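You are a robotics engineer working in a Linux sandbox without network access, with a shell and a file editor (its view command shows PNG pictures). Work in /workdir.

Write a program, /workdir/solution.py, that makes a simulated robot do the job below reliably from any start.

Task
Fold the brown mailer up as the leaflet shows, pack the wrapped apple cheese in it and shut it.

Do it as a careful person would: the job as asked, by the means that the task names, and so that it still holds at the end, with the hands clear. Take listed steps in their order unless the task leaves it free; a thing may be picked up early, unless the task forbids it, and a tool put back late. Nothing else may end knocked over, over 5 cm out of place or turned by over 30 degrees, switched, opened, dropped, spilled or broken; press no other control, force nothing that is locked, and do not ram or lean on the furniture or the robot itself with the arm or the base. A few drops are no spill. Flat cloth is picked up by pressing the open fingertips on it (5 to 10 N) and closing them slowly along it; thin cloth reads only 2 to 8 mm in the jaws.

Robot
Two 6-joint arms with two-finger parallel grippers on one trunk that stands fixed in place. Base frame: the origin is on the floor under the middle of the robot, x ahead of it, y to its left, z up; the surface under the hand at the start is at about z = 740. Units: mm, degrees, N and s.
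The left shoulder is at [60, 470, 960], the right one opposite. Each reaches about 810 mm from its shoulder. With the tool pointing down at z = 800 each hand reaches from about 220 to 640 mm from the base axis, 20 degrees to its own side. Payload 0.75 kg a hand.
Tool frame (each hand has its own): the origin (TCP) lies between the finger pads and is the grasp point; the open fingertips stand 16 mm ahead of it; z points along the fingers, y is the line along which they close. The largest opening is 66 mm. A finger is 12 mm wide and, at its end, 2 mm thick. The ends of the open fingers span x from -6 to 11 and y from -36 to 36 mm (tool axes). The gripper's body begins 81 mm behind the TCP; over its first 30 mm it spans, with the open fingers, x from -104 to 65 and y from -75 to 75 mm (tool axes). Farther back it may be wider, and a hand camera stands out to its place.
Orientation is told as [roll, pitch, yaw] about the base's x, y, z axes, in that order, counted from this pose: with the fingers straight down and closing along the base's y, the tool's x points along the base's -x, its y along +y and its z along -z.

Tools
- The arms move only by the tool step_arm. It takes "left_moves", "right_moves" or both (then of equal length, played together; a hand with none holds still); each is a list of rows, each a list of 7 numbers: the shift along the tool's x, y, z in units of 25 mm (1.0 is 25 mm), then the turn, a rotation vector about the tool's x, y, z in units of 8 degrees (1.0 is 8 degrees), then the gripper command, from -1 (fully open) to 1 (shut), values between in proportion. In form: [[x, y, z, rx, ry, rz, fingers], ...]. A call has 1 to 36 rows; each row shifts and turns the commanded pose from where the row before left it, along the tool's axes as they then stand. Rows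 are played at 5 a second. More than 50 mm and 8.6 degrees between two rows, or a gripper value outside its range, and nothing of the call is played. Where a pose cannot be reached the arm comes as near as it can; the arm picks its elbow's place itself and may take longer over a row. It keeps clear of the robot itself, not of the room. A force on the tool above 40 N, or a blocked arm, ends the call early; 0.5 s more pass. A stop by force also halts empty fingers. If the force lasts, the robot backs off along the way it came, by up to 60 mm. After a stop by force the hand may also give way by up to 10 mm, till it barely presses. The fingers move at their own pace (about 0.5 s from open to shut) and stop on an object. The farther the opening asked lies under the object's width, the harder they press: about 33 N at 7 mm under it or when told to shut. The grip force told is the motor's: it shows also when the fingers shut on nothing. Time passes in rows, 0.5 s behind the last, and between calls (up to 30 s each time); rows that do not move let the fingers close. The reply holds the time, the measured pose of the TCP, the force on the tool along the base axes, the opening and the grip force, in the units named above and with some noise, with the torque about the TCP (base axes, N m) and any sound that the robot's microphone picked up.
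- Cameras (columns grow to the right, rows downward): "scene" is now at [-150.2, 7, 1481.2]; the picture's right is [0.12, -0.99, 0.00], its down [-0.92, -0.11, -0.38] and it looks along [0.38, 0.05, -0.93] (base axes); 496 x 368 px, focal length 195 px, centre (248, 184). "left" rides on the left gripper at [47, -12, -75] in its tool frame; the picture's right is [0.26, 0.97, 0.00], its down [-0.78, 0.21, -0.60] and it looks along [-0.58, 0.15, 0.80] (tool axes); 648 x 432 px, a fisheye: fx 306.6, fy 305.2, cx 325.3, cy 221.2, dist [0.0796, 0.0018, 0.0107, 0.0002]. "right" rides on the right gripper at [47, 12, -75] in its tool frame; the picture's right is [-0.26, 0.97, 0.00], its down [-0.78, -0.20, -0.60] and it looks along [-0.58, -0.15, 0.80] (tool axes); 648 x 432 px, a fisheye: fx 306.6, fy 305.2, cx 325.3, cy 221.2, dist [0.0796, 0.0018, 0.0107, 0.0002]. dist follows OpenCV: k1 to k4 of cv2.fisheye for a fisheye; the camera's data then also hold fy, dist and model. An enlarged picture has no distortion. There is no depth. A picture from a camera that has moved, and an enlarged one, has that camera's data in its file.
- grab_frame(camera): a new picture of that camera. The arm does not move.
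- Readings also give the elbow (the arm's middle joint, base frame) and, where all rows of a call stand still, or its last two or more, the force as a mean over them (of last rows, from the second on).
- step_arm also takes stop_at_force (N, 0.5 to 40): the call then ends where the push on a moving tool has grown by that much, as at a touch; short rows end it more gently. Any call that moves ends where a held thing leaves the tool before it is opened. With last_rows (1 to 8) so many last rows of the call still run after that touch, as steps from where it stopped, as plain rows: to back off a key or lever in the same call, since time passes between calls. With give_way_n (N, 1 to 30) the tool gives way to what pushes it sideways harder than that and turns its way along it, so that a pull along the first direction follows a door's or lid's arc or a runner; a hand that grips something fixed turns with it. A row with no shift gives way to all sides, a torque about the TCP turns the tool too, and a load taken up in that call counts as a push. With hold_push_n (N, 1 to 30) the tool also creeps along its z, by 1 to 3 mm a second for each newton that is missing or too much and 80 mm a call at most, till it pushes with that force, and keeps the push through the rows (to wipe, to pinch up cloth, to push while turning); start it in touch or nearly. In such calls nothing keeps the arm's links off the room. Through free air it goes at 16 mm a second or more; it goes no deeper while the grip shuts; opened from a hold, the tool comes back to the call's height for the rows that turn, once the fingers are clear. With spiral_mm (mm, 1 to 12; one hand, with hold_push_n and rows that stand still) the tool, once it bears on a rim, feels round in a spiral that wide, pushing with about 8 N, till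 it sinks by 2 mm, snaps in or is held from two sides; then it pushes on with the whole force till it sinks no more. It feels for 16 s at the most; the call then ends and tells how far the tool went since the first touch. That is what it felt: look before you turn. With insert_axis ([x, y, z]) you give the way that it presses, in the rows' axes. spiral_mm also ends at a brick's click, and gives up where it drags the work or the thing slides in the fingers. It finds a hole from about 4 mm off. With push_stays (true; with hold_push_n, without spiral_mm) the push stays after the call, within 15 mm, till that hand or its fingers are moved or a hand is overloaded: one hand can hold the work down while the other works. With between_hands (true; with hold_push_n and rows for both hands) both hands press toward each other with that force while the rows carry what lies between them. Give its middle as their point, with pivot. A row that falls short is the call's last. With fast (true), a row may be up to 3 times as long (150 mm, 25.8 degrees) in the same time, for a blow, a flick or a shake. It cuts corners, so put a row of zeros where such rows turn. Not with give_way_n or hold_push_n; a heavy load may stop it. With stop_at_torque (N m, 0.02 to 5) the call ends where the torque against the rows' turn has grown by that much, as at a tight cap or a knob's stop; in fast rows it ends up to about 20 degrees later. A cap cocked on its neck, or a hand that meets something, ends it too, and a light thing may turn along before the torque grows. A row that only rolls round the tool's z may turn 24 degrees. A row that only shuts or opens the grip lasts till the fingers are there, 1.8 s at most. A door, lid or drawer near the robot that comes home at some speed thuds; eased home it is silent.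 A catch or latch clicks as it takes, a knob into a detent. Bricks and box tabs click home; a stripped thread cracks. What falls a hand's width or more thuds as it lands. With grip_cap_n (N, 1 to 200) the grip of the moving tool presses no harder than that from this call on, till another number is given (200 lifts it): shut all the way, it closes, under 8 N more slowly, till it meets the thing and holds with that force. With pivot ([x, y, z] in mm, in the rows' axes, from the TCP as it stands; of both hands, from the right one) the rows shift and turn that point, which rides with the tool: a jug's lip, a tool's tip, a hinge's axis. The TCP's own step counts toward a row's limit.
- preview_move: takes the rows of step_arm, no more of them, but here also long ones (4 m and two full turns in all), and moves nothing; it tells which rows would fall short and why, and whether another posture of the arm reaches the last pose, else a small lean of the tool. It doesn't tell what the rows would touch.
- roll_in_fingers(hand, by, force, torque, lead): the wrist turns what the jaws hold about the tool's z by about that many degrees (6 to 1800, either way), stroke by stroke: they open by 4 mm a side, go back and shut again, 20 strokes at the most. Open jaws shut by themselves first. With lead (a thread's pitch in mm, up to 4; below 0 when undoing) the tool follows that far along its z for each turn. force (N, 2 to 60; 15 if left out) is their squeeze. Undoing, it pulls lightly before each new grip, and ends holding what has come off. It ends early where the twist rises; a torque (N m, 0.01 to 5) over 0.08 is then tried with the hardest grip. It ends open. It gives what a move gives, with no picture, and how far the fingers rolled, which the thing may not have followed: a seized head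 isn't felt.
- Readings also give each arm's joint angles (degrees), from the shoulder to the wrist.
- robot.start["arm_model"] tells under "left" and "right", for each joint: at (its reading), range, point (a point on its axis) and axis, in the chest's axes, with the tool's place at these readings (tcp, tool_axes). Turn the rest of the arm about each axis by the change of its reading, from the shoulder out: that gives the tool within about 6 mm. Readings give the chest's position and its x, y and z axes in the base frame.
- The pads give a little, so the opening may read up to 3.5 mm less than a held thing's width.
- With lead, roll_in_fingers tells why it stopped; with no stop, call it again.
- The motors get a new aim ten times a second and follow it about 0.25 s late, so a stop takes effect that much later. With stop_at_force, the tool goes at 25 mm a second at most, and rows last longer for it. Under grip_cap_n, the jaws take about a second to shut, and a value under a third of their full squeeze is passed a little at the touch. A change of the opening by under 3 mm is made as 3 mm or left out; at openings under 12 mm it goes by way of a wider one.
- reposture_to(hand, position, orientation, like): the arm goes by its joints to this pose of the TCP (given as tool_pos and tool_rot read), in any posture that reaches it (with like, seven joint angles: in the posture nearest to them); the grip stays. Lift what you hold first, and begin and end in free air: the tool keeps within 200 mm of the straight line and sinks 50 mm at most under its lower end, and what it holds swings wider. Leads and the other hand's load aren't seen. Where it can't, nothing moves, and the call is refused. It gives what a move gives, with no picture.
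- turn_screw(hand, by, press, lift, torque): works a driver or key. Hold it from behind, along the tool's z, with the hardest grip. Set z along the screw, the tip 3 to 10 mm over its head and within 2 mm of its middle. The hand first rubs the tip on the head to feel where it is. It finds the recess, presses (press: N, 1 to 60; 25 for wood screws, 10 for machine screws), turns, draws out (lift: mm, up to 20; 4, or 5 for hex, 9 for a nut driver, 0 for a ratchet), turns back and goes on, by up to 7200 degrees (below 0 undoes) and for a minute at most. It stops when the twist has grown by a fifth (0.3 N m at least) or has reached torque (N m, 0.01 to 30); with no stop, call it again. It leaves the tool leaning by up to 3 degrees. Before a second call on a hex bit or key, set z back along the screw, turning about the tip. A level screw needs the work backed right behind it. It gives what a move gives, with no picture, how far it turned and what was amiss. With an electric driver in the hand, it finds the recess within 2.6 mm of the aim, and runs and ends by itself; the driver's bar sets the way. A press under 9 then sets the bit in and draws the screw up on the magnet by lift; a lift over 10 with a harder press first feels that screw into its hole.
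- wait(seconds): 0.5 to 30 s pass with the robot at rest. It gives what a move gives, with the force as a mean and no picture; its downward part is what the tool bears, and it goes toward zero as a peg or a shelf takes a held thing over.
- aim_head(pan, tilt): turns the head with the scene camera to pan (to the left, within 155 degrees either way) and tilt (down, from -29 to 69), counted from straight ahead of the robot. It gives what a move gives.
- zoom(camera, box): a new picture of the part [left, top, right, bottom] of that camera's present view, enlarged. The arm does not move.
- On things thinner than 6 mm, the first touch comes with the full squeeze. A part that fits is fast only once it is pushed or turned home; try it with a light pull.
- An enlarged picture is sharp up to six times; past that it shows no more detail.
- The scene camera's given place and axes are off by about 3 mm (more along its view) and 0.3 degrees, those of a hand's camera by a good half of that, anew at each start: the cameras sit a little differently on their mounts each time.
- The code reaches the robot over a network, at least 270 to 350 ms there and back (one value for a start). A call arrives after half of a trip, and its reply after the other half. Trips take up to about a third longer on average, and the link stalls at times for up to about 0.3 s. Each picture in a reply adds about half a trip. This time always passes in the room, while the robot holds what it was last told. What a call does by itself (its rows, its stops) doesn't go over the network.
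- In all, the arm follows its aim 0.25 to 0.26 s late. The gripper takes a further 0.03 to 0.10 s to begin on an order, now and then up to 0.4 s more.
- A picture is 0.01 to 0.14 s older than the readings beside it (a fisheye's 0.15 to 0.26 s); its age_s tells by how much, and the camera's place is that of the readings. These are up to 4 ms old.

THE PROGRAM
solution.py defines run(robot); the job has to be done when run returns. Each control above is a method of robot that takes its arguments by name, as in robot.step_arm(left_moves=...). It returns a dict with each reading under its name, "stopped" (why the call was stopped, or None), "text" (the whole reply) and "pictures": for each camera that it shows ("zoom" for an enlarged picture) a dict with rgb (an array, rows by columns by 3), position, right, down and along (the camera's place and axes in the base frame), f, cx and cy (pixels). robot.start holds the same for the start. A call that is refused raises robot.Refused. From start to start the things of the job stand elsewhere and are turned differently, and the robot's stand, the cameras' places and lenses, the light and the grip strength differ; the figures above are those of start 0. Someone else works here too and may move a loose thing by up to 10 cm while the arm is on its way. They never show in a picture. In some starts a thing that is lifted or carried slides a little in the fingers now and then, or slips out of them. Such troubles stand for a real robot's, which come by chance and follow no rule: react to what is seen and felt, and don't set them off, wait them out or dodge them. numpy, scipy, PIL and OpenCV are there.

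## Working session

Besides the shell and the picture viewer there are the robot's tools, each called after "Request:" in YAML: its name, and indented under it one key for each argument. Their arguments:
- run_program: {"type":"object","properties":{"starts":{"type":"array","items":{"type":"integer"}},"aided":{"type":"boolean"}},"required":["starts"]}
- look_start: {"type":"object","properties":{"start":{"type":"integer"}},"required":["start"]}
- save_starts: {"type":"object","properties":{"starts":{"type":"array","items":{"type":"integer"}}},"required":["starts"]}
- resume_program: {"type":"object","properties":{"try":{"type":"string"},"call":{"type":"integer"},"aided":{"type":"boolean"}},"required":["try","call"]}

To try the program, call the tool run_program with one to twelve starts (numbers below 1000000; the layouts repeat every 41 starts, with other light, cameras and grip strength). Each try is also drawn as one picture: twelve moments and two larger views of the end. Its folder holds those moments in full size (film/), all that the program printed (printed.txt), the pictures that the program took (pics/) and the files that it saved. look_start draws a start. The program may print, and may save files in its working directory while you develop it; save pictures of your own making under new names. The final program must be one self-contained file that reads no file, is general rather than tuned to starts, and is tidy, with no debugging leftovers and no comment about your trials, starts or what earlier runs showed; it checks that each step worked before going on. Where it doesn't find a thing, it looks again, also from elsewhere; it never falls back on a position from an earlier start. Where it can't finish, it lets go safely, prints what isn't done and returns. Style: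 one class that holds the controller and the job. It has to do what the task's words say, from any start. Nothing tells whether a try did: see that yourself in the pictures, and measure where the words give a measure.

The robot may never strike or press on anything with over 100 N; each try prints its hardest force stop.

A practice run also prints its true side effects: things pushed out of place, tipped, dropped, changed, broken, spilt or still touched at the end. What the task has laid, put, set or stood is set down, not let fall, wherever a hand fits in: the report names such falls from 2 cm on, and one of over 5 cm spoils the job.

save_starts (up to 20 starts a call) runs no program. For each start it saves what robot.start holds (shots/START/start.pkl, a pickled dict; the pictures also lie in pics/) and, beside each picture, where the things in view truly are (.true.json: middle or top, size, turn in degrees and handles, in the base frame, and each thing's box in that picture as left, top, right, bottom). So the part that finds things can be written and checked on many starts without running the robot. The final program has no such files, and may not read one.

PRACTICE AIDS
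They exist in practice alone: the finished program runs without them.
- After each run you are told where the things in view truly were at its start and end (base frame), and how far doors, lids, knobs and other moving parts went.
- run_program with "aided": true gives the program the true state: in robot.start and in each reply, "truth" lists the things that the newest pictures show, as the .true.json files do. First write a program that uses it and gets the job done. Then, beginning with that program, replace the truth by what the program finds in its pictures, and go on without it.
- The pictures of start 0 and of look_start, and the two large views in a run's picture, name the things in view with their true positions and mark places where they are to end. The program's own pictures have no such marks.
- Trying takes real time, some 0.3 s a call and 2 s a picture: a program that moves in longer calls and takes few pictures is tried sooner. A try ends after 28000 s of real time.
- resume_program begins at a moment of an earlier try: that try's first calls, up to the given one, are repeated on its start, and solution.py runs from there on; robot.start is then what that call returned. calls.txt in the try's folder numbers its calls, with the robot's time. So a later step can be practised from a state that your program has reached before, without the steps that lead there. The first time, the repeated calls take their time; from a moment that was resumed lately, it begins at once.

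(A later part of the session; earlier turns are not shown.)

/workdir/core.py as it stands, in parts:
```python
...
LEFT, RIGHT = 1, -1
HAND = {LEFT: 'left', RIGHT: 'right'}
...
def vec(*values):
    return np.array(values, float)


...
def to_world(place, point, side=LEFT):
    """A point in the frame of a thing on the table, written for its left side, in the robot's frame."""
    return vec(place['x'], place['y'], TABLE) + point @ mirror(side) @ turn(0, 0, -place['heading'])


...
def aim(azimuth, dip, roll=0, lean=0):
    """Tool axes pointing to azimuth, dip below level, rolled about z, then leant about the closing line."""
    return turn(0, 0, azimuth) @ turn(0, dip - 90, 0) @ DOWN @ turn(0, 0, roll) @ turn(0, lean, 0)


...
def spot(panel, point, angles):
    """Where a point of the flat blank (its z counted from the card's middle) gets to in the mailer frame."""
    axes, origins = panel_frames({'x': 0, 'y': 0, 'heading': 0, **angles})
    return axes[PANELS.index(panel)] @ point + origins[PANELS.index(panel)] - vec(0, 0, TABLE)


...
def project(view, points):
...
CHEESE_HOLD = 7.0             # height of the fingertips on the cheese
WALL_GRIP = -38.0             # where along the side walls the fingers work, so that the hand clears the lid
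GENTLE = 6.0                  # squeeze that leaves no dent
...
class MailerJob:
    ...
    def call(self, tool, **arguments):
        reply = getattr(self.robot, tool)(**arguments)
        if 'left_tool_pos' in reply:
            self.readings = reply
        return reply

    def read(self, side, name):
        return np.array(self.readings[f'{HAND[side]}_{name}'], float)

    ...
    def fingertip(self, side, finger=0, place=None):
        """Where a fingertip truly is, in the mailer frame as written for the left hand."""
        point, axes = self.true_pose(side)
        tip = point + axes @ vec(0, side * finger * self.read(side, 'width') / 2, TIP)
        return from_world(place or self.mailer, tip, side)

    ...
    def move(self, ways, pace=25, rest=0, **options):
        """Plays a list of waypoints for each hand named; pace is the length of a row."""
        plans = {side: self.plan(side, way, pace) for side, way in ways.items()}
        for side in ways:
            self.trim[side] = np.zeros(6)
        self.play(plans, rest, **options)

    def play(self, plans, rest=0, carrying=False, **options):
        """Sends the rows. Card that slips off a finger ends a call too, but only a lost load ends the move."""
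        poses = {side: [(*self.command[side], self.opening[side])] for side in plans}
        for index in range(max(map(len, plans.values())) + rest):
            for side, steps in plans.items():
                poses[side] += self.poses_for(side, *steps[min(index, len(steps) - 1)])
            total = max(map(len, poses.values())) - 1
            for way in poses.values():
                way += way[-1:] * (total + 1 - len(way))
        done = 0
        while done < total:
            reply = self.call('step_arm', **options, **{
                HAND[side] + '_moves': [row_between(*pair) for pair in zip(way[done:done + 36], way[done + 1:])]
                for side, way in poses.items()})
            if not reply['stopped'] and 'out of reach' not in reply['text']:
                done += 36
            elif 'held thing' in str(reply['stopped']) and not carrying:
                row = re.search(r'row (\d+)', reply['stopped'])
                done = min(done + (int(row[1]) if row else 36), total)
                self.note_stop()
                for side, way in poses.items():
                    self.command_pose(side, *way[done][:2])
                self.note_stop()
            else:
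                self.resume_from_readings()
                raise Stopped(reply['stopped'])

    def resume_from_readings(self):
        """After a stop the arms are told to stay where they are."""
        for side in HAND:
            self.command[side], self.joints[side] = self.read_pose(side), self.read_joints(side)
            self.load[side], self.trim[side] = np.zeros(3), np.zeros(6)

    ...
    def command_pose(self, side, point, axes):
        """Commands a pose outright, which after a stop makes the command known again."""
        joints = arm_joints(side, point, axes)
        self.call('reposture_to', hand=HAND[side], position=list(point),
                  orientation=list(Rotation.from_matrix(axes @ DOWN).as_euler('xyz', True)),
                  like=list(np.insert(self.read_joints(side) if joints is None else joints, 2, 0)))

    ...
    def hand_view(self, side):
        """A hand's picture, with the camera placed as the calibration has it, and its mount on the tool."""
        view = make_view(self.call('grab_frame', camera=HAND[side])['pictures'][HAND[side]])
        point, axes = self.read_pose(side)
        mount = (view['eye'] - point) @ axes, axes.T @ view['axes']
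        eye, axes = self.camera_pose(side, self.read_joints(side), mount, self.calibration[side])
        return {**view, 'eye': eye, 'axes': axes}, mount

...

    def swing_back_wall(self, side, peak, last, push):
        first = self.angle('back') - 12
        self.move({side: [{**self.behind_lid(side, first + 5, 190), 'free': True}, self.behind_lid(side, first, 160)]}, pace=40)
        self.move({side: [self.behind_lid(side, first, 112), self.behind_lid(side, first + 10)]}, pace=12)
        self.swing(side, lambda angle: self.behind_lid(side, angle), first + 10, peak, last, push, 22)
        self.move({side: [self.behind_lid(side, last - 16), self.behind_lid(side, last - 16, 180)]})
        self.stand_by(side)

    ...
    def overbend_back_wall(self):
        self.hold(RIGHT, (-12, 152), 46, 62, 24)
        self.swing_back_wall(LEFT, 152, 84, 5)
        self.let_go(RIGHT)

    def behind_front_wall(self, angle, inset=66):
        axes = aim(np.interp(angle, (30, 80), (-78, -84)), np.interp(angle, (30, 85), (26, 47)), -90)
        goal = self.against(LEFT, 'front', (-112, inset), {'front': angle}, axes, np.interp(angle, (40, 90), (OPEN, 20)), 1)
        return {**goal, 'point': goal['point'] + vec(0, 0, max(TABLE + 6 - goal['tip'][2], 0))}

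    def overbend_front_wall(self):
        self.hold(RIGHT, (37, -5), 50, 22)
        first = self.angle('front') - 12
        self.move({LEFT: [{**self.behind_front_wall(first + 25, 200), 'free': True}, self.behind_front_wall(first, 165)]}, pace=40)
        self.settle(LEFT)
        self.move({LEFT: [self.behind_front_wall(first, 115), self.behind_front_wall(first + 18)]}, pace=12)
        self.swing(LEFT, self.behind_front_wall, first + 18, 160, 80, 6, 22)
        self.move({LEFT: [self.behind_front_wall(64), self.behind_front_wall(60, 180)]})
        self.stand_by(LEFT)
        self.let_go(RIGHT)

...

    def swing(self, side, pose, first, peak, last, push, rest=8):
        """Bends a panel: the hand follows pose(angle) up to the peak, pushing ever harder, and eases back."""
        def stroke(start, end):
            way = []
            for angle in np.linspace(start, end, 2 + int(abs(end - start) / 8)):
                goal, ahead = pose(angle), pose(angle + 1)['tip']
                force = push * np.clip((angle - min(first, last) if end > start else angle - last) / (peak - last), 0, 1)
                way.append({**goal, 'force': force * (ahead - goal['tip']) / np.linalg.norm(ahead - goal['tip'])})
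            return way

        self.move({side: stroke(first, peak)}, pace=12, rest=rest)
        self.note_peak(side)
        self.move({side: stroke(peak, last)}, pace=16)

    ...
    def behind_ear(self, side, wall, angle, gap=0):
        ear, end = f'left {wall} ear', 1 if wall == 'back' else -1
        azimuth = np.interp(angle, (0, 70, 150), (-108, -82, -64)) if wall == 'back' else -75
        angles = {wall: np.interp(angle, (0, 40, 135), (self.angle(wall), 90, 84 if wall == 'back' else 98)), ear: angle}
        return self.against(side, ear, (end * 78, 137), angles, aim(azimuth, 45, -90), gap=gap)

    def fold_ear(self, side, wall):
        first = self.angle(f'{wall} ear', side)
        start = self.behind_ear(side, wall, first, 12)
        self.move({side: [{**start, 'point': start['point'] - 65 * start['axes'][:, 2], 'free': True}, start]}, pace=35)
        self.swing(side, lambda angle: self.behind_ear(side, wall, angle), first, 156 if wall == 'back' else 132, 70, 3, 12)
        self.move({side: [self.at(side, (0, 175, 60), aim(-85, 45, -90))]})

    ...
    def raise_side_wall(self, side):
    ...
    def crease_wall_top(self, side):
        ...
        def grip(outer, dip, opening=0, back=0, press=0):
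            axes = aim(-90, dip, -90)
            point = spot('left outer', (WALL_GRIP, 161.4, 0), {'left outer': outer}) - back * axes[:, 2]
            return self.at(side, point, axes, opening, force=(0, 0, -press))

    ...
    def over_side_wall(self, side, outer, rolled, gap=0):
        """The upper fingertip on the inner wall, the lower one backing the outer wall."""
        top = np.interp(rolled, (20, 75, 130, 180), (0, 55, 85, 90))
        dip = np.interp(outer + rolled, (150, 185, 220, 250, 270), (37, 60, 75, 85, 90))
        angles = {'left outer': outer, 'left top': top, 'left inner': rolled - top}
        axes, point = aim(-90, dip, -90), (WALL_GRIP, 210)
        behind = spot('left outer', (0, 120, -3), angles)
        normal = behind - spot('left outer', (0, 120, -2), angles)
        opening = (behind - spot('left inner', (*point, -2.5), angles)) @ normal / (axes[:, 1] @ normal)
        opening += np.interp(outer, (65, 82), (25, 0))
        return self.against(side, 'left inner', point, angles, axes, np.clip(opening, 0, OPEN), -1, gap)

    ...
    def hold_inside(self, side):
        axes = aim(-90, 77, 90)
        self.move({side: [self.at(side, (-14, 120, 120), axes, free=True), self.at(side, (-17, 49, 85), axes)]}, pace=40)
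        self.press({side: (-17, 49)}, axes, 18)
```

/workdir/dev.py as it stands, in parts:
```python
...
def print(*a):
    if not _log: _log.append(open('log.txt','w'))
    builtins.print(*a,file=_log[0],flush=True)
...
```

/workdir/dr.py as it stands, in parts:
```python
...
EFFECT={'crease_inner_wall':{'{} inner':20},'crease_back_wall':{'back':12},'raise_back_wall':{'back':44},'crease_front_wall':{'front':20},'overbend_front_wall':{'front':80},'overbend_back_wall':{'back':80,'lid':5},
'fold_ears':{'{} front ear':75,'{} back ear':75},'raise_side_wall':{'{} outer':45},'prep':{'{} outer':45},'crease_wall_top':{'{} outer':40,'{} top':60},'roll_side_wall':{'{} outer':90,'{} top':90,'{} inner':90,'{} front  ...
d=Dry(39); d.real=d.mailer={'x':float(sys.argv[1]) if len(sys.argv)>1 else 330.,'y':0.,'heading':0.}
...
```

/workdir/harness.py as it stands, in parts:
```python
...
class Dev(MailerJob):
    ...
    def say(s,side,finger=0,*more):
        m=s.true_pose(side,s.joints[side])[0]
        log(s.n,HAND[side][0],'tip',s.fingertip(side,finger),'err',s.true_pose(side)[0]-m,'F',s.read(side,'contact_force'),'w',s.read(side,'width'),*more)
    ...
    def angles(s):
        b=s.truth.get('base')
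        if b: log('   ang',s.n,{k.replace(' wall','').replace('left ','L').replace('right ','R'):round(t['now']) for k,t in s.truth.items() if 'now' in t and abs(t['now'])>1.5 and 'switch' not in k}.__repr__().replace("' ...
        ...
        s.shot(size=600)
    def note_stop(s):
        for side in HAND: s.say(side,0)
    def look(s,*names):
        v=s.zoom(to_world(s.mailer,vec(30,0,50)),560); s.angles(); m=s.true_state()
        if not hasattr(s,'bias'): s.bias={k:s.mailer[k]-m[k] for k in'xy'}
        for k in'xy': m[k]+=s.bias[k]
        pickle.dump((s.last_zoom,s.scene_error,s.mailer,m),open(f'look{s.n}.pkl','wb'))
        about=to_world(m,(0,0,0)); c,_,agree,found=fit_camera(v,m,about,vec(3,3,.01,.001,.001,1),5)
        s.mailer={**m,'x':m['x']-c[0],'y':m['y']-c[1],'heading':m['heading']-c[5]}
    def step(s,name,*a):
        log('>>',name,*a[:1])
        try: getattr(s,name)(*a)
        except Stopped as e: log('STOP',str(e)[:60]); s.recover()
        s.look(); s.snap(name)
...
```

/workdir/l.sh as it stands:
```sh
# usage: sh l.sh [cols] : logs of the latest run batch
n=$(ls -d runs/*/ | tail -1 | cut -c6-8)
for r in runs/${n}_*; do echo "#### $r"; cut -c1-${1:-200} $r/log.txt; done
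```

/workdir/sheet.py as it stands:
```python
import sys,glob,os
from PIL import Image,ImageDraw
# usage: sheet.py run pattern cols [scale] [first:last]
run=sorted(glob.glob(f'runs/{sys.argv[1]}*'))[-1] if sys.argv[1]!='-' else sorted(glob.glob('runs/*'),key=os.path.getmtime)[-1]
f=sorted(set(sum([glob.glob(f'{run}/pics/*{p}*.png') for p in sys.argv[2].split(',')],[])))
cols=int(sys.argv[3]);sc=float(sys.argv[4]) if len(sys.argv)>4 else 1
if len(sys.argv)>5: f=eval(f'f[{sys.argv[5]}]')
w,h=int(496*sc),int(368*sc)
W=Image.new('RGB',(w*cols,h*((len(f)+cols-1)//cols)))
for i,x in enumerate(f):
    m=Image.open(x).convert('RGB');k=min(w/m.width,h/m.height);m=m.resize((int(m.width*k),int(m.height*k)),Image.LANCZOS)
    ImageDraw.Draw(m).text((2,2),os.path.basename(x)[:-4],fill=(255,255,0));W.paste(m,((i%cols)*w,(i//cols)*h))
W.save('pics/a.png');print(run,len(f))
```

Request:
resume_program:
  try: "040_start39"
  call: 320
  aided: true

```text
start 39: the program ran to its end; ended at 652 s after 35 calls; force stops 0; side effects: none; picture: runs/042_start39/film.png
truly, at the start (base frame, mm): brown mailer middle [320.0, 117.0, 741.0], turned -89.0 degrees; wrapped apple cheese middle [266.0, -230.0, 756.0], turned -92.0 degrees; brown mailer inside top [324.0, 117.0, 743.0], turned -89.0 degrees; brown mailer left outer wall middle [316.0, 247.0, 741.0], turned to 0.0 degrees (shut 90.0, open 0.0); brown mailer right inner wall middle [325.0, -82.0, 741.0], turned to 0.0 degrees (shut 90.0, open 0.0); brown mailer back wall middle [413.0, 120.0, 741.0], turned to -0.0 degrees (shut 90.0, open 0.0); brown mailer right wall top middle [324.0, -47.0, 741.0], turned to 0.0 degrees (shut 90.0, open 0.0); brown mailer front wall middle [227.0, 115.0, 741.0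], turned to 0.0 degrees (shut 90.0, open 0.0); brown mailer right front ear middle [231.0, -7.0, 741.0], turned to -0.0 degrees (shut 90.0, open 0.0); brown mailer right outer wall middle [323.0, -13.0, 741.0], turned to 0.0 degrees (shut 90.0, open 0.0); brown mailer left back ear middle [408.0, 242.0, 741.0], turned to 0.0 degrees (shut 90.0, open 0.0); brown mailer left wall top middle [315.0, 282.0, 741.0], turned to 0.0 degrees (shut 90.0, open 0.0); brown mailer left front ear middle [225.0, 237.0, 741.0], turned to -0.0 degrees (shut 90.0, open 0.0); brown mailer left inner wall middle [314.0, 316.0, 741.0], turned to 0.0 degrees (shut 90.0, open 0.0); brown mailer right back ear middle [414.0, -3.0, 741.0], turned to 0.0 degrees (shut 90.0, open 0.0); brown mailer lid middle [504.0, 122.0, 741.0], turned to 0.0 degrees (shut 90.0, open 0.0)
truly, at the end (base frame, mm): brown mailer middle [391.0, -8.0, 741.0], turned -90.0 degrees; wrapped apple cheese middle [592.0, -325.0, 756.0], turned -97.0 degrees; brown mailer inside top [395.0, -8.0, 743.0], turned -90.0 degrees; brown mailer left front ear middle [352.0, 93.0, 775.0], turned to 77.2 degrees (shut 90.0, open 0.0); brown mailer left back ear middle [430.0, 96.0, 775.0], turned to 69.5 degrees (shut 90.0, open 0.0); brown mailer left outer wall middle [391.0, 122.0, 742.0], turned to 0.4 degrees (shut 90.0, open 0.0); brown mailer front wall middle [325.0, -8.0, 773.0], turned to 83.0 degrees (shut 90.0, open 0.0); brown mailer back wall middle [456.0, -8.0, 773.0], turned to 82.7 degrees (shut 90.0, open 0.0); brown mailer left wall top middle [390.0, 157.0, 742.0], turned to 0.6 degrees (shut 90.0, open 0.0); brown mailer left inner wall middle [390.0, 189.0, 752.0], turned to 18.1 degrees (shut 90.0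, open 0.0); brown mailer left lid wing middle [467.0, 102.0, 864.0], turned to 1.3 degrees (shut 90.0, open 0.0); brown mailer lid middle [468.0, -8.0, 863.0], turned to 0.1 degrees (shut 90.0, open 0.0); brown mailer right wall top middle [391.0, -146.0, 794.0], turned to 52.6 degrees (shut 90.0, open 0.0); brown mailer right front ear middle [353.0, -107.0, 775.0], turned to 83.0 degrees (shut 90.0, open 0.0); brown mailer right back ear middle [429.0, -107.0, 775.0], turned to 82.2 degrees (shut 90.0, open 0.0); brown mailer right inner wall middle [391.0, -115.0, 806.0], turned to 60.5 degrees (shut 90.0, open 0.0)
truly, parts that move: brown mailer left outer wall turns from 90 (shut) to 0 (open) degrees: 0 at the start, 0 to 0.4 on the way, 0.4 at the end; brown mailer right inner wall turns from 90 (shut) to 0 (open) degrees: 0 at the start, 0 to 113.4 on the way, 60.5 at the end; brown mailer back wall turns from 90 (shut) to 0 (open) degrees: -0 at the start, -0 to 82.9 on the way, 82.7 at the end; brown mailer right wall top turns from 90 (shut) to 0 (open) degrees: 0 at the start, 0 to 99.6 on the way, 52.6 at the end; brown mailer front wall turns from 90 (shut) to 0 (open) degrees: 0 at the start, 0 to 83 on the way, 83 at the end; brown mailer right front ear turns from 90 (shut) to 0 (open) degrees: -0 at the start, -0 to 94.3 on the way, 83 at the end; brown mailer right outer wall turns from 90 (shut) to 0 (open) degrees: 0 at the start, 0 to 90.3 on the way, 50.7 at the end; brown mailer left back ear turns from 90 (shut) to 0 (open) degrees: 0 at the start, 0 to 69.6 on the way, 69.5 at the end
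```

```bash
cd /workdir && sh l.sh 200 | tail -37 | sed 's/Lback ear: 70, Lfront ear: 82, Linner: 18, //'
```

```text
#### runs/042_start39
resumed at call 320 597.7 597.7
>> crease_wall_top -1
326 r tip [-34.9 140.2  43.1] err [ 3.   1.5 -1.5] F [-6.5 -4.6  4.2] w 2.3 [-35.  138.4  44.5]
   ang 327 {Rinner: 9, back: 82, Rtop: 3, front: 80, Rfront ear: 83, Router: 46, Rback ear: 82} [394.0, -2.0, 741.0] -1.0 0
328 r tip [-33.5 161.7  10. ] err [ 4.5 -0.3 -3. ] F [-2.8 -5.5  6. ] w 2.6 [-33.5 159.5   8.7]
   ang 329 {Rinner: 21, back: 80, Rtop: 100, front: 80, Rfront ear: 92, Router: 6, Rback ear: 82} [394.0, -2.0, 741.0] -1.0 0
   ang 333 {Rinner: 18, back: 80, Rtop: 56, front: 80, Rfront ear: 83, Router: 29, Rback ear: 82} [393.0, -2.0, 741.0] -1.0 0
== crease_wall_top: call 334 t 619.4 389.4 -5.9 -1.6
>> roll_side_wall -1
336 r tip [-33.4 108.1  36. ] err [ 4.6 -2.7 -2.1] F [-1.2 -4.2 -3.1] w 66.0 [-33.   63.8  84.9]
   ang 337 {Rinner: 24, back: 79, Rtop: 60, front: 80, Rfront ear: 86, Router: 75, Rback ear: 86} [393.0, -2.0, 741.0] -1.0 0
338 r tip [-33.4 104.7  37. ] err [ 4.8  0.2 -0.3] F [-4.1 -6.7  3.6] w 57.8 [-33.   54.9  66.4]
   ang 339 {Rinner: 30, back: 79, Rtop: 70, front: 80, Rfront ear: 88, Router: 82, Rback ear: 88} [393.0, -2.0, 741.0] -1.0 0
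   ! 340 stopped in row 6 (right hand): the held thing left the tool; the commanded pose is now the measured one
340 l tip [-17.5  52.1   4.1] err [-1.9  0.5  0.3] F [-3.   3.3  1.6] w 0.0
340 r tip [-33.   79.   36.4] err [5.  2.5 2.6] F [2.1 2.2 1.5] w 40.9
341 l tip [-17.8  52.3   4. ] err [-2.2  0.7  0.3] F [-1.8  2.3  0.7] w 0.0
341 r tip [-33.   79.3  36.6] err [4.9 2.3 2.8] F [-0.8 -3.1  3.4] w 40.9
341 r tip [-33.   99.1  31.4] err [4.9 2.3 2.8] F [-0.8 -3.1  3.4] w 40.9 [-33.1  59.5  41.7]
   ang 342 {Rinner: 64, back: 80, Rtop: 66, front: 80, Rfront ear: 92, Router: 89, Rback ear: 92} [393.0, -2.0, 741.0] -1.0 0
343 r tip [-33.9  98.2  30. ] err [4.1 2.9 5.7] F [-3.3 -5.9  6.3] w 26.7 [-34.   71.6  32.7]
   ang 344 {Rinner: 89, back: 81, Rtop: 64, front: 81, Rfront ear: 89, Router: 89, Rback ear: 89} [393.0, -1.0, 741.0] -2.0 0
   ! 345 stopped in row 1 (right hand): the held thing left the tool; the commanded pose is now the measured one
345 l tip [-17.3  52.4   4.4] err [-1.7  0.8  0.6] F [-0.3  1.5 -0.2] w 0.0
345 r tip [-34.4  85.   30.5] err [3.7 8.4 7.5] F [ 1.7  2.1 -1.1] w 26.1
346 l tip [-17.3  52.4   4.4] err [-1.7  0.8  0.6] F [-0.5  1.2  0.9] w 0.0
346 r tip [-33.9  84.9  30.5] err [4.2 8.5 7.6] F [-1.5 -3.5  4.9] w 26.1
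347 r tip [-35.   97.7  28. ] err [2.8 3.6 5.2] F [-4.1 -5.6  5.6] w 12.9 [-35.1  84.8  28.2]
   ang 348 {Rinner: 111, back: 82, Rtop: 67, front: 82, Rfront ear: 90, Router: 90, Rback ear: 90} [392.0, -1.0, 742.0] -2.0 0
349 r tip [-35.3  96.4  26.8] err [2.6 2.9 4. ] F [-1.6 -3.3  6.3] w 8.6 [-35.3  87.8  26.8]
   ang 350 {Rinner: 113, back: 83, Rtop: 66, front: 83, Rfront ear: 90, Router: 90, Rback ear: 90} [392.0, 0.0, 741.0] -2.0 0
   ang 354 {Rinner: 60, back: 83, Rtop: 53, front: 83, Rfront ear: 83, Router: 51, Lback ear: 70, Lfront ear: 77, Linner: 18, Rback ear: 82} [391.0, -8.0, 741.0] 0.0 0
== roll_side_wall: call 355 t 651.8 386.6 -11.7 -0.0
```

```bash
cd /workdir && python3 - <<'E'
s=open('core.py').read()
s=s.replace('''                self.note_stop()
                for side, way in poses.items():
                    self.command_pose(side, *way[done][:2])
                self.note_stop()
''','''                for side in HAND:
                    self.command_pose(side, *(poses[side][done][:2] if side in poses else self.command[side]))
''')
open('core.py','w').write(s)
s=open('harness.py').read()
s=s.replace("    def note_stop(s):\n        for side in HAND: s.say(side,0)\n","""    def closeup(s,side,P,half=90):
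        v=s.hand_view(side)[0]; c=np.clip(project(v,to_world(s.mailer,vec(*P))),(half,half*.67),(648-half,432-half*.67))
        s.call('zoom',camera=HAND[side],box=[int(x) for x in np.r_[c-(half,half*.67),c+(half,half*.67)]])
""")
open('harness.py','w').write(s)
E
cat > solution.py <<'E'
import sys; sys.path.insert(0,'/workdir')
from harness import *
def peak(s,side):
    s.say(side,1,s.fingertip(side,-1)); s.say(-side)
    s.closeup(-side,(-5,-88,30),130); s.angles()
Dev.note_peak=peak
@guard
def run(robot):
    d=Dev(robot,'042_start39')
    d.step('roll_side_wall',RIGHT)
E
```

```text
(no output)
```

Request:
resume_program:
  try: "042_start39"
  call: 334
  aided: true

```text
start 39: the program ran to its end; ended at 657 s after 28 calls; force stops 0; side effects: parcel box is still touched; picture: runs/043_start39/film.png
truly, at the start (base frame, mm): brown mailer middle [320.0, 117.0, 741.0], turned -89.0 degrees; wrapped apple cheese middle [266.0, -230.0, 756.0], turned -92.0 degrees; brown mailer inside top [324.0, 117.0, 743.0], turned -89.0 degrees; brown mailer left outer wall middle [316.0, 247.0, 741.0], turned to 0.0 degrees (shut 90.0, open 0.0); brown mailer right inner wall middle [325.0, -82.0, 741.0], turned to 0.0 degrees (shut 90.0, open 0.0); brown mailer back wall middle [413.0, 120.0, 741.0], turned to -0.0 degrees (shut 90.0, open 0.0); brown mailer right wall top middle [324.0, -47.0, 741.0], turned to 0.0 degrees (shut 90.0, open 0.0); brown mailer front wall middle [227.0, 115.0, 741.0], turned to 0.0 degrees (shut 90.0, open 0.0); brown mailer right front ear middle [231.0, -7.0, 741.0], turned to -0.0 degrees (shut 90.0, open 0.0); brown mailer right outer wall middle [323.0, -13.0, 741.0], turned to 0.0 degrees (shut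 90.0, open 0.0); brown mailer left back ear middle [408.0, 242.0, 741.0], turned to 0.0 degrees (shut 90.0, open 0.0); brown mailer left wall top middle [315.0, 282.0, 741.0], turned to 0.0 degrees (shut 90.0, open 0.0); brown mailer left front ear middle [225.0, 237.0, 741.0], turned to -0.0 degrees (shut 90.0, open 0.0); brown mailer left inner wall middle [314.0, 316.0, 741.0], turned to 0.0 degrees (shut 90.0, open 0.0); brown mailer right back ear middle [414.0, -3.0, 741.0], turned to 0.0 degrees (shut 90.0, open 0.0); brown mailer lid middle [504.0, 122.0, 741.0], turned to 0.0 degrees (shut 90.0, open 0.0)
truly, at the end (base frame, mm): brown mailer middle [393.0, -1.0, 741.0], turned -92.0 degrees; wrapped apple cheese middle [592.0, -325.0, 756.0], turned -97.0 degrees; brown mailer inside top [397.0, -1.0, 743.0], turned -92.0 degrees; brown mailer left front ear middle [358.0, 99.0, 775.0], turned to 81.9 degrees (shut 90.0, open 0.0); brown mailer front wall middle [328.0, 1.0, 773.0], turned to 82.9 degrees (shut 90.0, open 0.0); brown mailer left outer wall middle [397.0, 129.0, 742.0], turned to 0.0 degrees (shut 90.0, open 0.0); brown mailer left back ear middle [436.0, 102.0, 775.0], turned to 69.6 degrees (shut 90.0, open 0.0); brown mailer back wall middle [459.0, -3.0, 773.0], turned to 82.9 degrees (shut 90.0, open 0.0); brown mailer left wall top middle [398.0, 164.0, 742.0], turned to 0.6 degrees (shut 90.0, open 0.0); brown mailer left inner wall middle [399.0, 196.0, 752.0], turned to 18.1 degrees (shut 90.0, open 0.0); brown mailer left lid wing middle [471.0, 107.0, 865.0], turned to 1.3 degrees (shut 90.0, open 0.0); brown mailer lid middle [469.0, -3.0, 864.0], turned to 0.9 degrees (shut 90.0, open 0.0); brown mailer right front ear middle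 [352.0, -98.0, 775.0], turned to 82.9 degrees (shut 90.0, open 0.0); brown mailer right wall top middle [389.0, -138.0, 794.0], turned to 52.2 degrees (shut 90.0, open 0.0); brown mailer right back ear middle [429.0, -101.0, 775.0], turned to 82.2 degrees (shut 90.0, open 0.0); brown mailer right inner wall middle [390.0, -107.0, 805.0], turned to 61.2 degrees (shut 90.0, open 0.0)
truly, parts that move: brown mailer left outer wall turns from 90 (shut) to 0 (open) degrees: 0 at the start, 0 to 0 on the way, 0 at the end; brown mailer right inner wall turns from 90 (shut) to 0 (open) degrees: 0 at the start, 0 to 114.7 on the way, 61.2 at the end; brown mailer back wall turns from 90 (shut) to 0 (open) degrees: -0 at the start, -0 to 82.9 on the way, 82.9 at the end; brown mailer right wall top turns from 90 (shut) to 0 (open) degrees: 0 at the start, 0 to 99.6 on the way, 52.2 at the end; brown mailer front wall turns from 90 (shut) to 0 (open) degrees: 0 at the start, 0 to 82.9 on the way, 82.9 at the end; brown mailer right front ear turns from 90 (shut) to 0 (open) degrees: -0 at the start, -0 to 91.8 on the way, 82.9 at the end; brown mailer right outer wall turns from 90 (shut) to 0 (open) degrees: 0 at the start, 0 to 90.1 on the way, 51.1 at the end; brown mailer left back ear turns from 90 (shut) to 0 (open) degrees: 0 at the start, 0 to 69.6 on the way, 69.6 at the end
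```

```bash
cd /workdir && sh l.sh 200 | tail -37 | sed 's/Lback ear: 70, Lfront ear: 82, Linner: 18, //'; python3 sheet.py - zoom 2 1.0 -5:-1
```

```text
#### runs/043_start39
resumed at call 334 619.4 619.4
>> roll_side_wall -1
336 r tip [-34.3 108.6  35.3] err [ 3.8 -3.2 -2.8] F [-1.5 -3.3 -3.8] w 66.0 [-33.8  64.3  84.2]
336 l tip [-18.7  52.3   2.8] err [-3.   0.8 -0.9] F [ 1.5 -2.7 12. ] w 0.0
   ang 338 {Rinner: 24, back: 79, Rtop: 60, front: 80, Rfront ear: 86, Router: 75, Rback ear: 86} [393.0, -2.0, 741.0] -1.0 0
339 r tip [-33.5 104.7  37.8] err [4.6 0.1 0.3] F [-4.  -6.1  3.3] w 57.4 [-33.1  55.2  67. ]
339 l tip [-18.7  52.3   2.8] err [-3.   0.8 -0.9] F [ 1.  -1.7 14.2] w 0.0
   ang 341 {Rinner: 29, back: 79, Rtop: 70, front: 80, Rfront ear: 88, Router: 81, Rback ear: 88} [393.0, -2.0, 741.0] -1.0 0
   ! 342 stopped in row 6 (right hand): the held thing left the tool; the commanded pose is now the measured one
344 r tip [-33.5  99.6  29.9] err [4.5 1.6 1.1] F [-0.4 -2.7  2.9] w 40.6 [-33.5  60.3  40. ]
344 l tip [-18.3  52.2   3.7] err [-2.5  0.7 -0.1] F [ 1.7 -2.7 12.7] w 0.0
   ang 346 {Rinner: 65, back: 80, Rtop: 67, front: 80, Rfront ear: 89, Router: 88, Rback ear: 89} [393.0, -2.0, 741.0] -1.0 0
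   ! 347 stopped in row 6 (right hand): the held thing left the tool; the commanded pose is now the measured one
349 r tip [-35.9  98.8  27.4] err [2.1 2.4 3.1] F [-2.9 -5.2  2.7] w 26.7 [-35.8  72.3  30. ]
349 l tip [-18.1  52.8   3.2] err [-2.3  1.2 -0.6] F [ 2.4 -3.6 13.7] w 0.0
   ang 351 {Rinner: 90, back: 81, Rtop: 64, front: 81, Rfront ear: 89, Router: 89, Rback ear: 89} [393.0, -1.0, 741.0] -2.0 0
352 r tip [-35.7  97.3  26.7] err [2.2 3.7 4. ] F [-2.8 -5.1  3.8] w 12.5 [-35.7  84.8  26.9]
352 l tip [-17.8  52.5   4.1] err [-2.1  1.   0.3] F [ 2.1 -3.4 12.5] w 0.0
   ang 354 {Rinner: 108, back: 82, Rtop: 66, front: 82, Rfront ear: 90, Router: 90, Rback ear: 90} [393.0, -1.0, 741.0] -2.0 0
355 r tip [-35.7  97.2  25.9] err [2.2 1.9 3.1] F [-1.2 -2.6  4.8] w 8.2 [-35.7  89.   26. ]
355 l tip [-18.7  53.1   3.6] err [-2.9  1.5 -0.2] F [ 0.4 -1.3 14.1] w 0.0
   ang 357 {Rinner: 115, back: 83, Rtop: 65, front: 83, Rfront ear: 90, Router: 90, Rback ear: 90} [393.0, -1.0, 741.0] -2.0 0
   ang 361 {Rinner: 61, back: 83, Rtop: 52, front: 83, Rfront ear: 83, Router: 51, Rback ear: 82} [393.0, -1.0, 741.0] -2.0 0
== roll_side_wall: call 362 t 657.2 389.0 -4.3 -1.7
runs/043_start39 4
```

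View /workdir/pics/a.png

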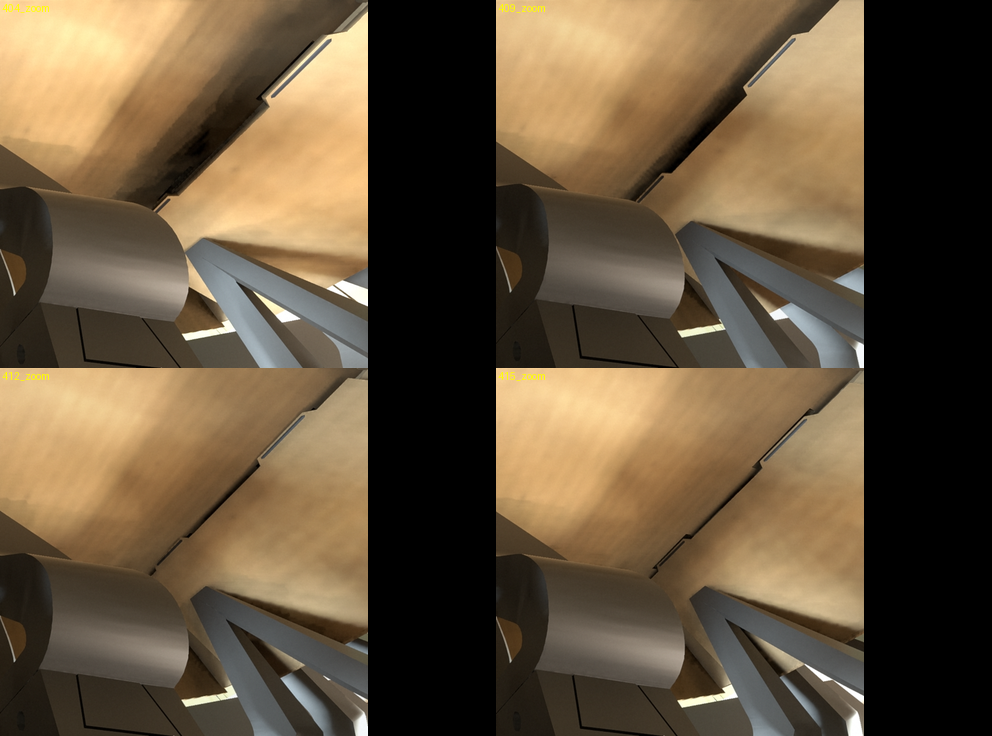

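```bash
cd /workdir && python3 - <<'E'
from PIL import Image
a=Image.open('runs/043_start39/pics/415_zoom.png'); b=Image.open('runs/043_start39/pics/412_zoom.png'); print(a.size)
w,h=a.size
box=(int(w*.35),0,w,int(h*.62))
o=Image.new('RGB',(1400,700))
for i,im in enumerate((b,a)): o.paste(im.crop(box).resize((700,700),Image.LANCZOS),(700*i,0))
o.save('pics/a.png')
E
```

```text
(648, 648)
```

View /workdir/pics/a.png

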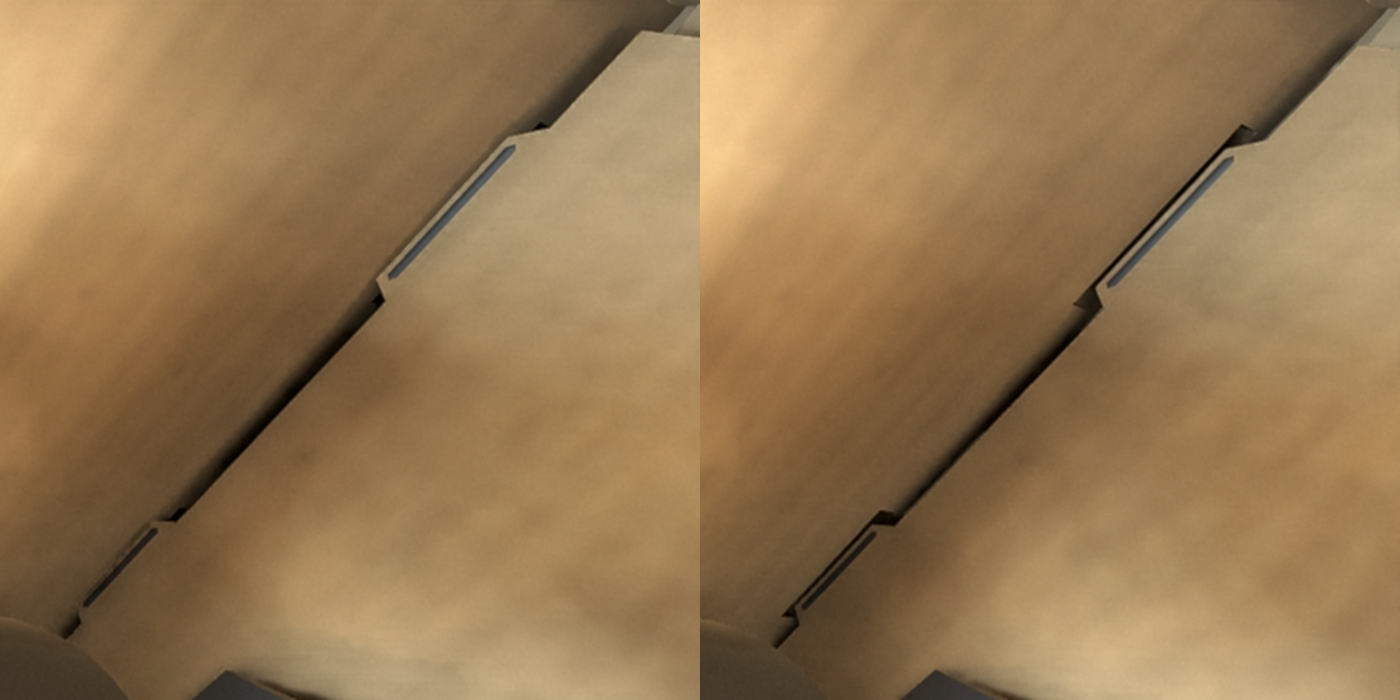

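```bash
cd /workdir
python3 - <<'E'
s=open('/workdir/core.py').read()
s=s.replace("def swing(self, side, pose, first, peak, last, push, rest=8):","def swing(self, side, pose, first, peak, last, push, dwell=1.5):")
s=s.replace('''        self.move({side: stroke(first, peak)}, pace=12, rest=rest)
''','''        self.move({side: stroke(first, peak)}, pace=12)
        self.call('wait', seconds=dwell)
''')
s=s.replace("def swing_back_wall(self, side, peak, last, push):","def swing_back_wall(self, side, peak, last, push, dwell=2):").replace("first + 10, peak, last, push, 22)","first + 10, peak, last, push, dwell)")
s=s.replace("self.swing_back_wall(LEFT, 152, 84, 5)","self.swing_back_wall(LEFT, 157, 88, 6, 30)")
s=s.replace("first + 18, 160, 80, 6, 22)","first + 18, 166, 84, 8, 30)").replace("70, 3, 12)","70, 3, 3)")
s=s.replace("self.move({LEFT: [self.behind_front_wall(64), self.behind_front_wall(60, 180)]})","self.move({LEFT: [self.behind_front_wall(68), self.behind_front_wall(60, 180)]})")
open('/workdir/core.py','w').write(s)
E
cat > solution.py <<'E'
import sys; sys.path.insert(0,'/workdir')
from harness import *
@guard
def run(robot):
    d=Dev(robot,'029_start39')
    d.step('overbend_front_wall'); d.step('overbend_back_wall')
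    d.call('wait',seconds=30); d.look()
E
```

```text
(no output)
```

Request:
resume_program:
  try: "029_start39"
  call: 198
  aided: true

```text
start 39: the program ran to its end; ended at 500 s after 41 calls; force stops 0; side effects: none; picture: runs/044_start39/film.png
truly, at the start (base frame, mm): brown mailer middle [320.0, 117.0, 741.0], turned -89.0 degrees; wrapped apple cheese middle [266.0, -230.0, 756.0], turned -92.0 degrees; brown mailer inside top [324.0, 117.0, 743.0], turned -89.0 degrees; brown mailer left outer wall middle [316.0, 247.0, 741.0], turned to 0.0 degrees (shut 90.0, open 0.0); brown mailer right inner wall middle [325.0, -82.0, 741.0], turned to 0.0 degrees (shut 90.0, open 0.0); brown mailer back wall middle [413.0, 120.0, 741.0], turned to -0.0 degrees (shut 90.0, open 0.0); brown mailer right wall top middle [324.0, -47.0, 741.0], turned to 0.0 degrees (shut 90.0, open 0.0); brown mailer front wall middle [227.0, 115.0, 741.0], turned to 0.0 degrees (shut 90.0, open 0.0); brown mailer right front ear middle [231.0, -7.0, 741.0], turned to -0.0 degrees (shut 90.0, open 0.0); brown mailer right outer wall middle [323.0, -13.0, 741.0], turned to 0.0 degrees (shut 90.0, open 0.0); brown mailer left back ear middle [408.0, 242.0, 741.0], turned to 0.0 degrees (shut 90.0, open 0.0); brown mailer left wall top middle [315.0, 282.0, 741.0], turned to 0.0 degrees (shut 90.0, open 0.0); brown mailer left front ear middle [225.0, 237.0, 741.0], turned to -0.0 degrees (shut 90.0, open 0.0); brown mailer left inner wall middle [314.0, 316.0, 741.0], turned to 0.0 degrees (shut 90.0, open 0.0); brown mailer right back ear middle [414.0, -3.0, 741.0], turned to 0.0 degrees (shut 90.0, open 0.0); brown mailer lid middle [504.0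, 122.0, 741.0], turned to 0.0 degrees (shut 90.0, open 0.0)
truly, at the end (base frame, mm): brown mailer middle [388.0, 8.0, 742.0], turned -89.0 degrees; wrapped apple cheese middle [590.0, -333.0, 756.0], turned -90.0 degrees; brown mailer inside top [392.0, 8.0, 743.0], turned -89.0 degrees; brown mailer left inner wall middle [386.0, 206.0, 752.0], turned to 18.3 degrees (shut 90.0, open 0.0); brown mailer right inner wall middle [391.0, -189.0, 752.0], turned to 17.7 degrees (shut 90.0, open 0.0); brown mailer left wall top middle [386.0, 173.0, 742.0], turned to 0.7 degrees (shut 90.0, open 0.0); brown mailer left lid wing middle [438.0, 119.0, 865.0], turned to 0.1 degrees (shut 90.0, open 0.0); brown mailer right wall top middle [390.0, -157.0, 742.0], turned to 1.3 degrees (shut 90.0, open 0.0); brown mailer right lid wing middle [440.0, -102.0, 865.0], turned to 0.0 degrees (shut 90.0, open 0.0); brown mailer left outer wall middle [387.0, 138.0, 742.0], turned to 0.0 degrees (shut 90.0, open 0.0); brown mailer left front ear middle [314.0, 128.0, 771.0], turned to -21.6 degrees (shut 90.0, open 0.0); brown mailer left back ear middle [460.0, 127.0, 773.0], turned to -31.0 degrees (shut 90.0, open 0.0); brown mailer right outer wall middle [390.0, -122.0, 742.0], turned to -0.0 degrees (shut 90.0, open 0.0); brown mailer right front ear middle [312.0, -111.0, 771.0], turned to -32.5 degrees (shut 90.0, open 0.0); brown mailer right back ear middle [463.0, -109.0, 773.0], turned to -31.5 degrees (shut 90.0, open 0.0); brown mailer lid middle [439.0, 9.0, 864.0], turned to 1.0 degrees (shut 90.0, open 0.0)
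truly, parts that move: brown mailer left outer wall turns from 90 (shut) to 0 (open) degrees: 0 at the start, -0.5 to 1.3 on the way, 0 at the end; brown mailer right inner wall turns from 90 (shut) to 0 (open) degrees: 0 at the start, 0 to 46.8 on the way, 17.7 at the end; brown mailer back wall turns from 90 (shut) to 0 (open) degrees: -0 at the start, -0 to 155.5 on the way, 94.5 at the end; brown mailer right wall top turns from 90 (shut) to 0 (open) degrees: 0 at the start, -0.8 to 4.6 on the way, 1.3 at the end; brown mailer front wall turns from 90 (shut) to 0 (open) degrees: 0 at the start, 0 to 154.8 on the way, 88.2 at the end; brown mailer right front ear turns from 90 (shut) to 0 (open) degrees: -0 at the start, -58.4 to -0 on the way, -32.5 at the end; brown mailer right outer wall turns from 90 (shut) to 0 (open) degrees: 0 at the start, -0.1 to 2.4 on the way, -0 at the end; brown mailer left back ear turns from 90 (shut) to 0 (open) degrees: 0 at the start, -56.3 to 8 on the way, -31 at the end
```

```bash
cd /workdir && sh l.sh 200 | tail -37
```

```text
#### runs/044_start39
resumed at call 198 328.9 328.9
>> overbend_front_wall
210 l tip [-11.7  58.8  26.6] err [ 1.5 -5.9  8.3] F [-10.    7.1  20.9] w 17.5 [-10.6  46.3  38.8]
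   ang 211 {Rinner: 18, back: 40, front: 155, Rfront ear: -58, Lback ear: 2, Lfront ear: -51, Linner: 18} [389.0, 6.0, 741.0] 0.0 0
   ang 217 {Rinner: 18, back: 40, front: 92, Rfront ear: -32, Lback ear: 2, Lfront ear: -22, Linner: 18} [389.0, 6.0, 742.0] 0.0 0
== overbend_front_wall: call 218 t 398.5 384.6 2.6 -0.2
>> overbend_back_wall
229 l tip [-2.5 68.8 40.9] err [ 3.6 -3.   3.7] F [ 5.6 -1.5 13.7] w 0.0 [-2.5 68.8 40.9]
   ang 230 {Rinner: 18, back: 156, Rtop: 2, front: 92, Rfront ear: -32, Lback ear: -56, Lfront ear: -22, Linner: 18, Rback ear: -57, lid: -6} [388.0, 8.0, 741.0] 1.0 0
   ang 236 {Rinner: 18, back: 94, front: 88, Rfront ear: -32, Lback ear: -31, Lfront ear: -22, Linner: 18, Rback ear: -32} [388.0, 8.0, 742.0] 1.0 0
== overbend_back_wall: call 237 t 468.7 384.3 4.8 0.5
   ang 239 {Rinner: 18, back: 94, front: 88, Rfront ear: -32, Lback ear: -31, Lfront ear: -22, Linner: 18, Rback ear: -32} [388.0, 8.0, 742.0] 1.0 0
```

```bash
cd /workdir && python3 - <<'E'
s=open('/workdir/core.py').read()
s=s.replace("start = self.behind_ear(side, wall, first, 12)","start = self.behind_ear(side, wall, first, 22)")
s=s.replace("self.swing(side, lambda angle: self.behind_ear(side, wall, angle), first, 156","self.swing(side, lambda angle: self.behind_ear(side, wall, angle), first - 12, 156")
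s=s.replace("axes = aim(-90, dip, -90)\n            point = spot('left outer', (WALL_GRIP","axes = aim(-90, dip, -90, WALL_LEAN)\n            point = spot('left outer', (WALL_GRIP")
s=s.replace("axes, point = aim(-90, dip, -90), (WALL_GRIP, 210)","axes, point = aim(-90, dip, -90, WALL_LEAN), (WALL_GRIP, 210)")
s=s.replace("WALL_GRIP = -38.0             # where along the side walls the fingers work, so that the hand clears the lid","WALL_GRIP, WALL_LEAN = -36.0, -11.0     # where and how leant the fingers work on a side wall, to clear the lid")
s=s.replace("157, 88, 6, 30)","156, 88, 6, 20)").replace("166, 84, 8, 30)","166, 84, 8, 20)")
open('/workdir/core.py','w').write(s)
s=open('/workdir/dr.py').read()
s=s.replace("'fold_ears':{'{} front ear':75,'{} back ear':75}","'fold_ears':{'{} front ear':82,'{} back ear':82}").replace("'crease_wall_top':{'{} outer':40,'{} top':60}","'crease_wall_top':{'{} outer':30,'{} top':55}")
open('/workdir/dr.py','w').write(s)
from core import *
print(aim(-90,90,-90,-11)[:,2])
E
cat > solution.py <<'E'
import sys; sys.path.insert(0,'/workdir')
from harness import *
def prep(s,side):
    s.hold_inside(-side); s.swing_back_wall(side,99,84,2); s.look(); s.raise_side_wall(side)
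Dev.prep=prep
@guard
def run(robot):
    d=Dev(robot,'044_start39')
    d.step('fold_ears',LEFT); d.step('fold_ears',RIGHT); d.step('prep',RIGHT)
    d.step('crease_wall_top',RIGHT); d.step('roll_side_wall',RIGHT)
E
python3 dr.py 385 "{'back':92,'front':88,'left back ear':-31,'left front ear':-22,'right back ear':-32,'right front ear':-32,'left inner':18,'right inner':18}"
```

```text
[ 0.190809    0.         -0.98162718]
fold_ears (1,) 144 rows q5min [17. 30.] |q4,q6|max [143. 116.] l.fin+1/left back ear -1@30-36; l.fin-1/left back ear -1@30-36; l.rail/left wing 0@42-56; l.rail/lid 4@56-56; l.fin+1/left front ear -1@82-86; l.fin-1/left front ear -1@82-86
fold_ears (-1,) 147 rows q5min [30. 17.] |q4,q6|max [145. 116.] r.fin-1/right back ear -1@30-36; r.fin+1/right back ear -1@30-36; r.rail/right wing 1@42-58; r.rail/lid 4@58-58; r.fin-1/right front ear -1@82-88; r.fin+1/right front ear -1@82-88
prep (-1,) 140 rows q5min [42. 41.] |q4,q6|max [ 94. 142.] l.fin-1/left front ear 3@36-138; r.fin-1/right wing -1@62-68; r.fin-1/lid -0@64-68; r.fin+1/lid -0@66-66; r.fin+1/right wing -1@66-66; r.fin+1/right inner 1@100-102
crease_wall_top (-1,) 30 rows q5min [42. 14.] |q4,q6|max [103. 138.] l.fin-1/left front ear 3@0-28; r.fin-1/right inner -1@8-22; r.fin+1/right inner -1@8-24; r.fin-1/right top -1@12-22; r.fin+1/right top -1@12-22; r.fin-1/right outer -1@14-22; r.fin+1/right outer -1@20-22; r.rail/front 1@20-22; r.fin-1/front 4@22-22
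roll_side_wall (-1,) 70 rows q5min [42. 14.] |q4,q6|max [123. 138.] l.fin-1/left front ear 3@0-68; r.fin-1/right inner 2@22-22; r.fin+1/right inner -1@26-56; r.fin-1/front -1@44-56; r.fin+1/right front ear -1@44-56; r.fin-1/right front ear -1@54-54; r.fin+1/front -1@54-54
```

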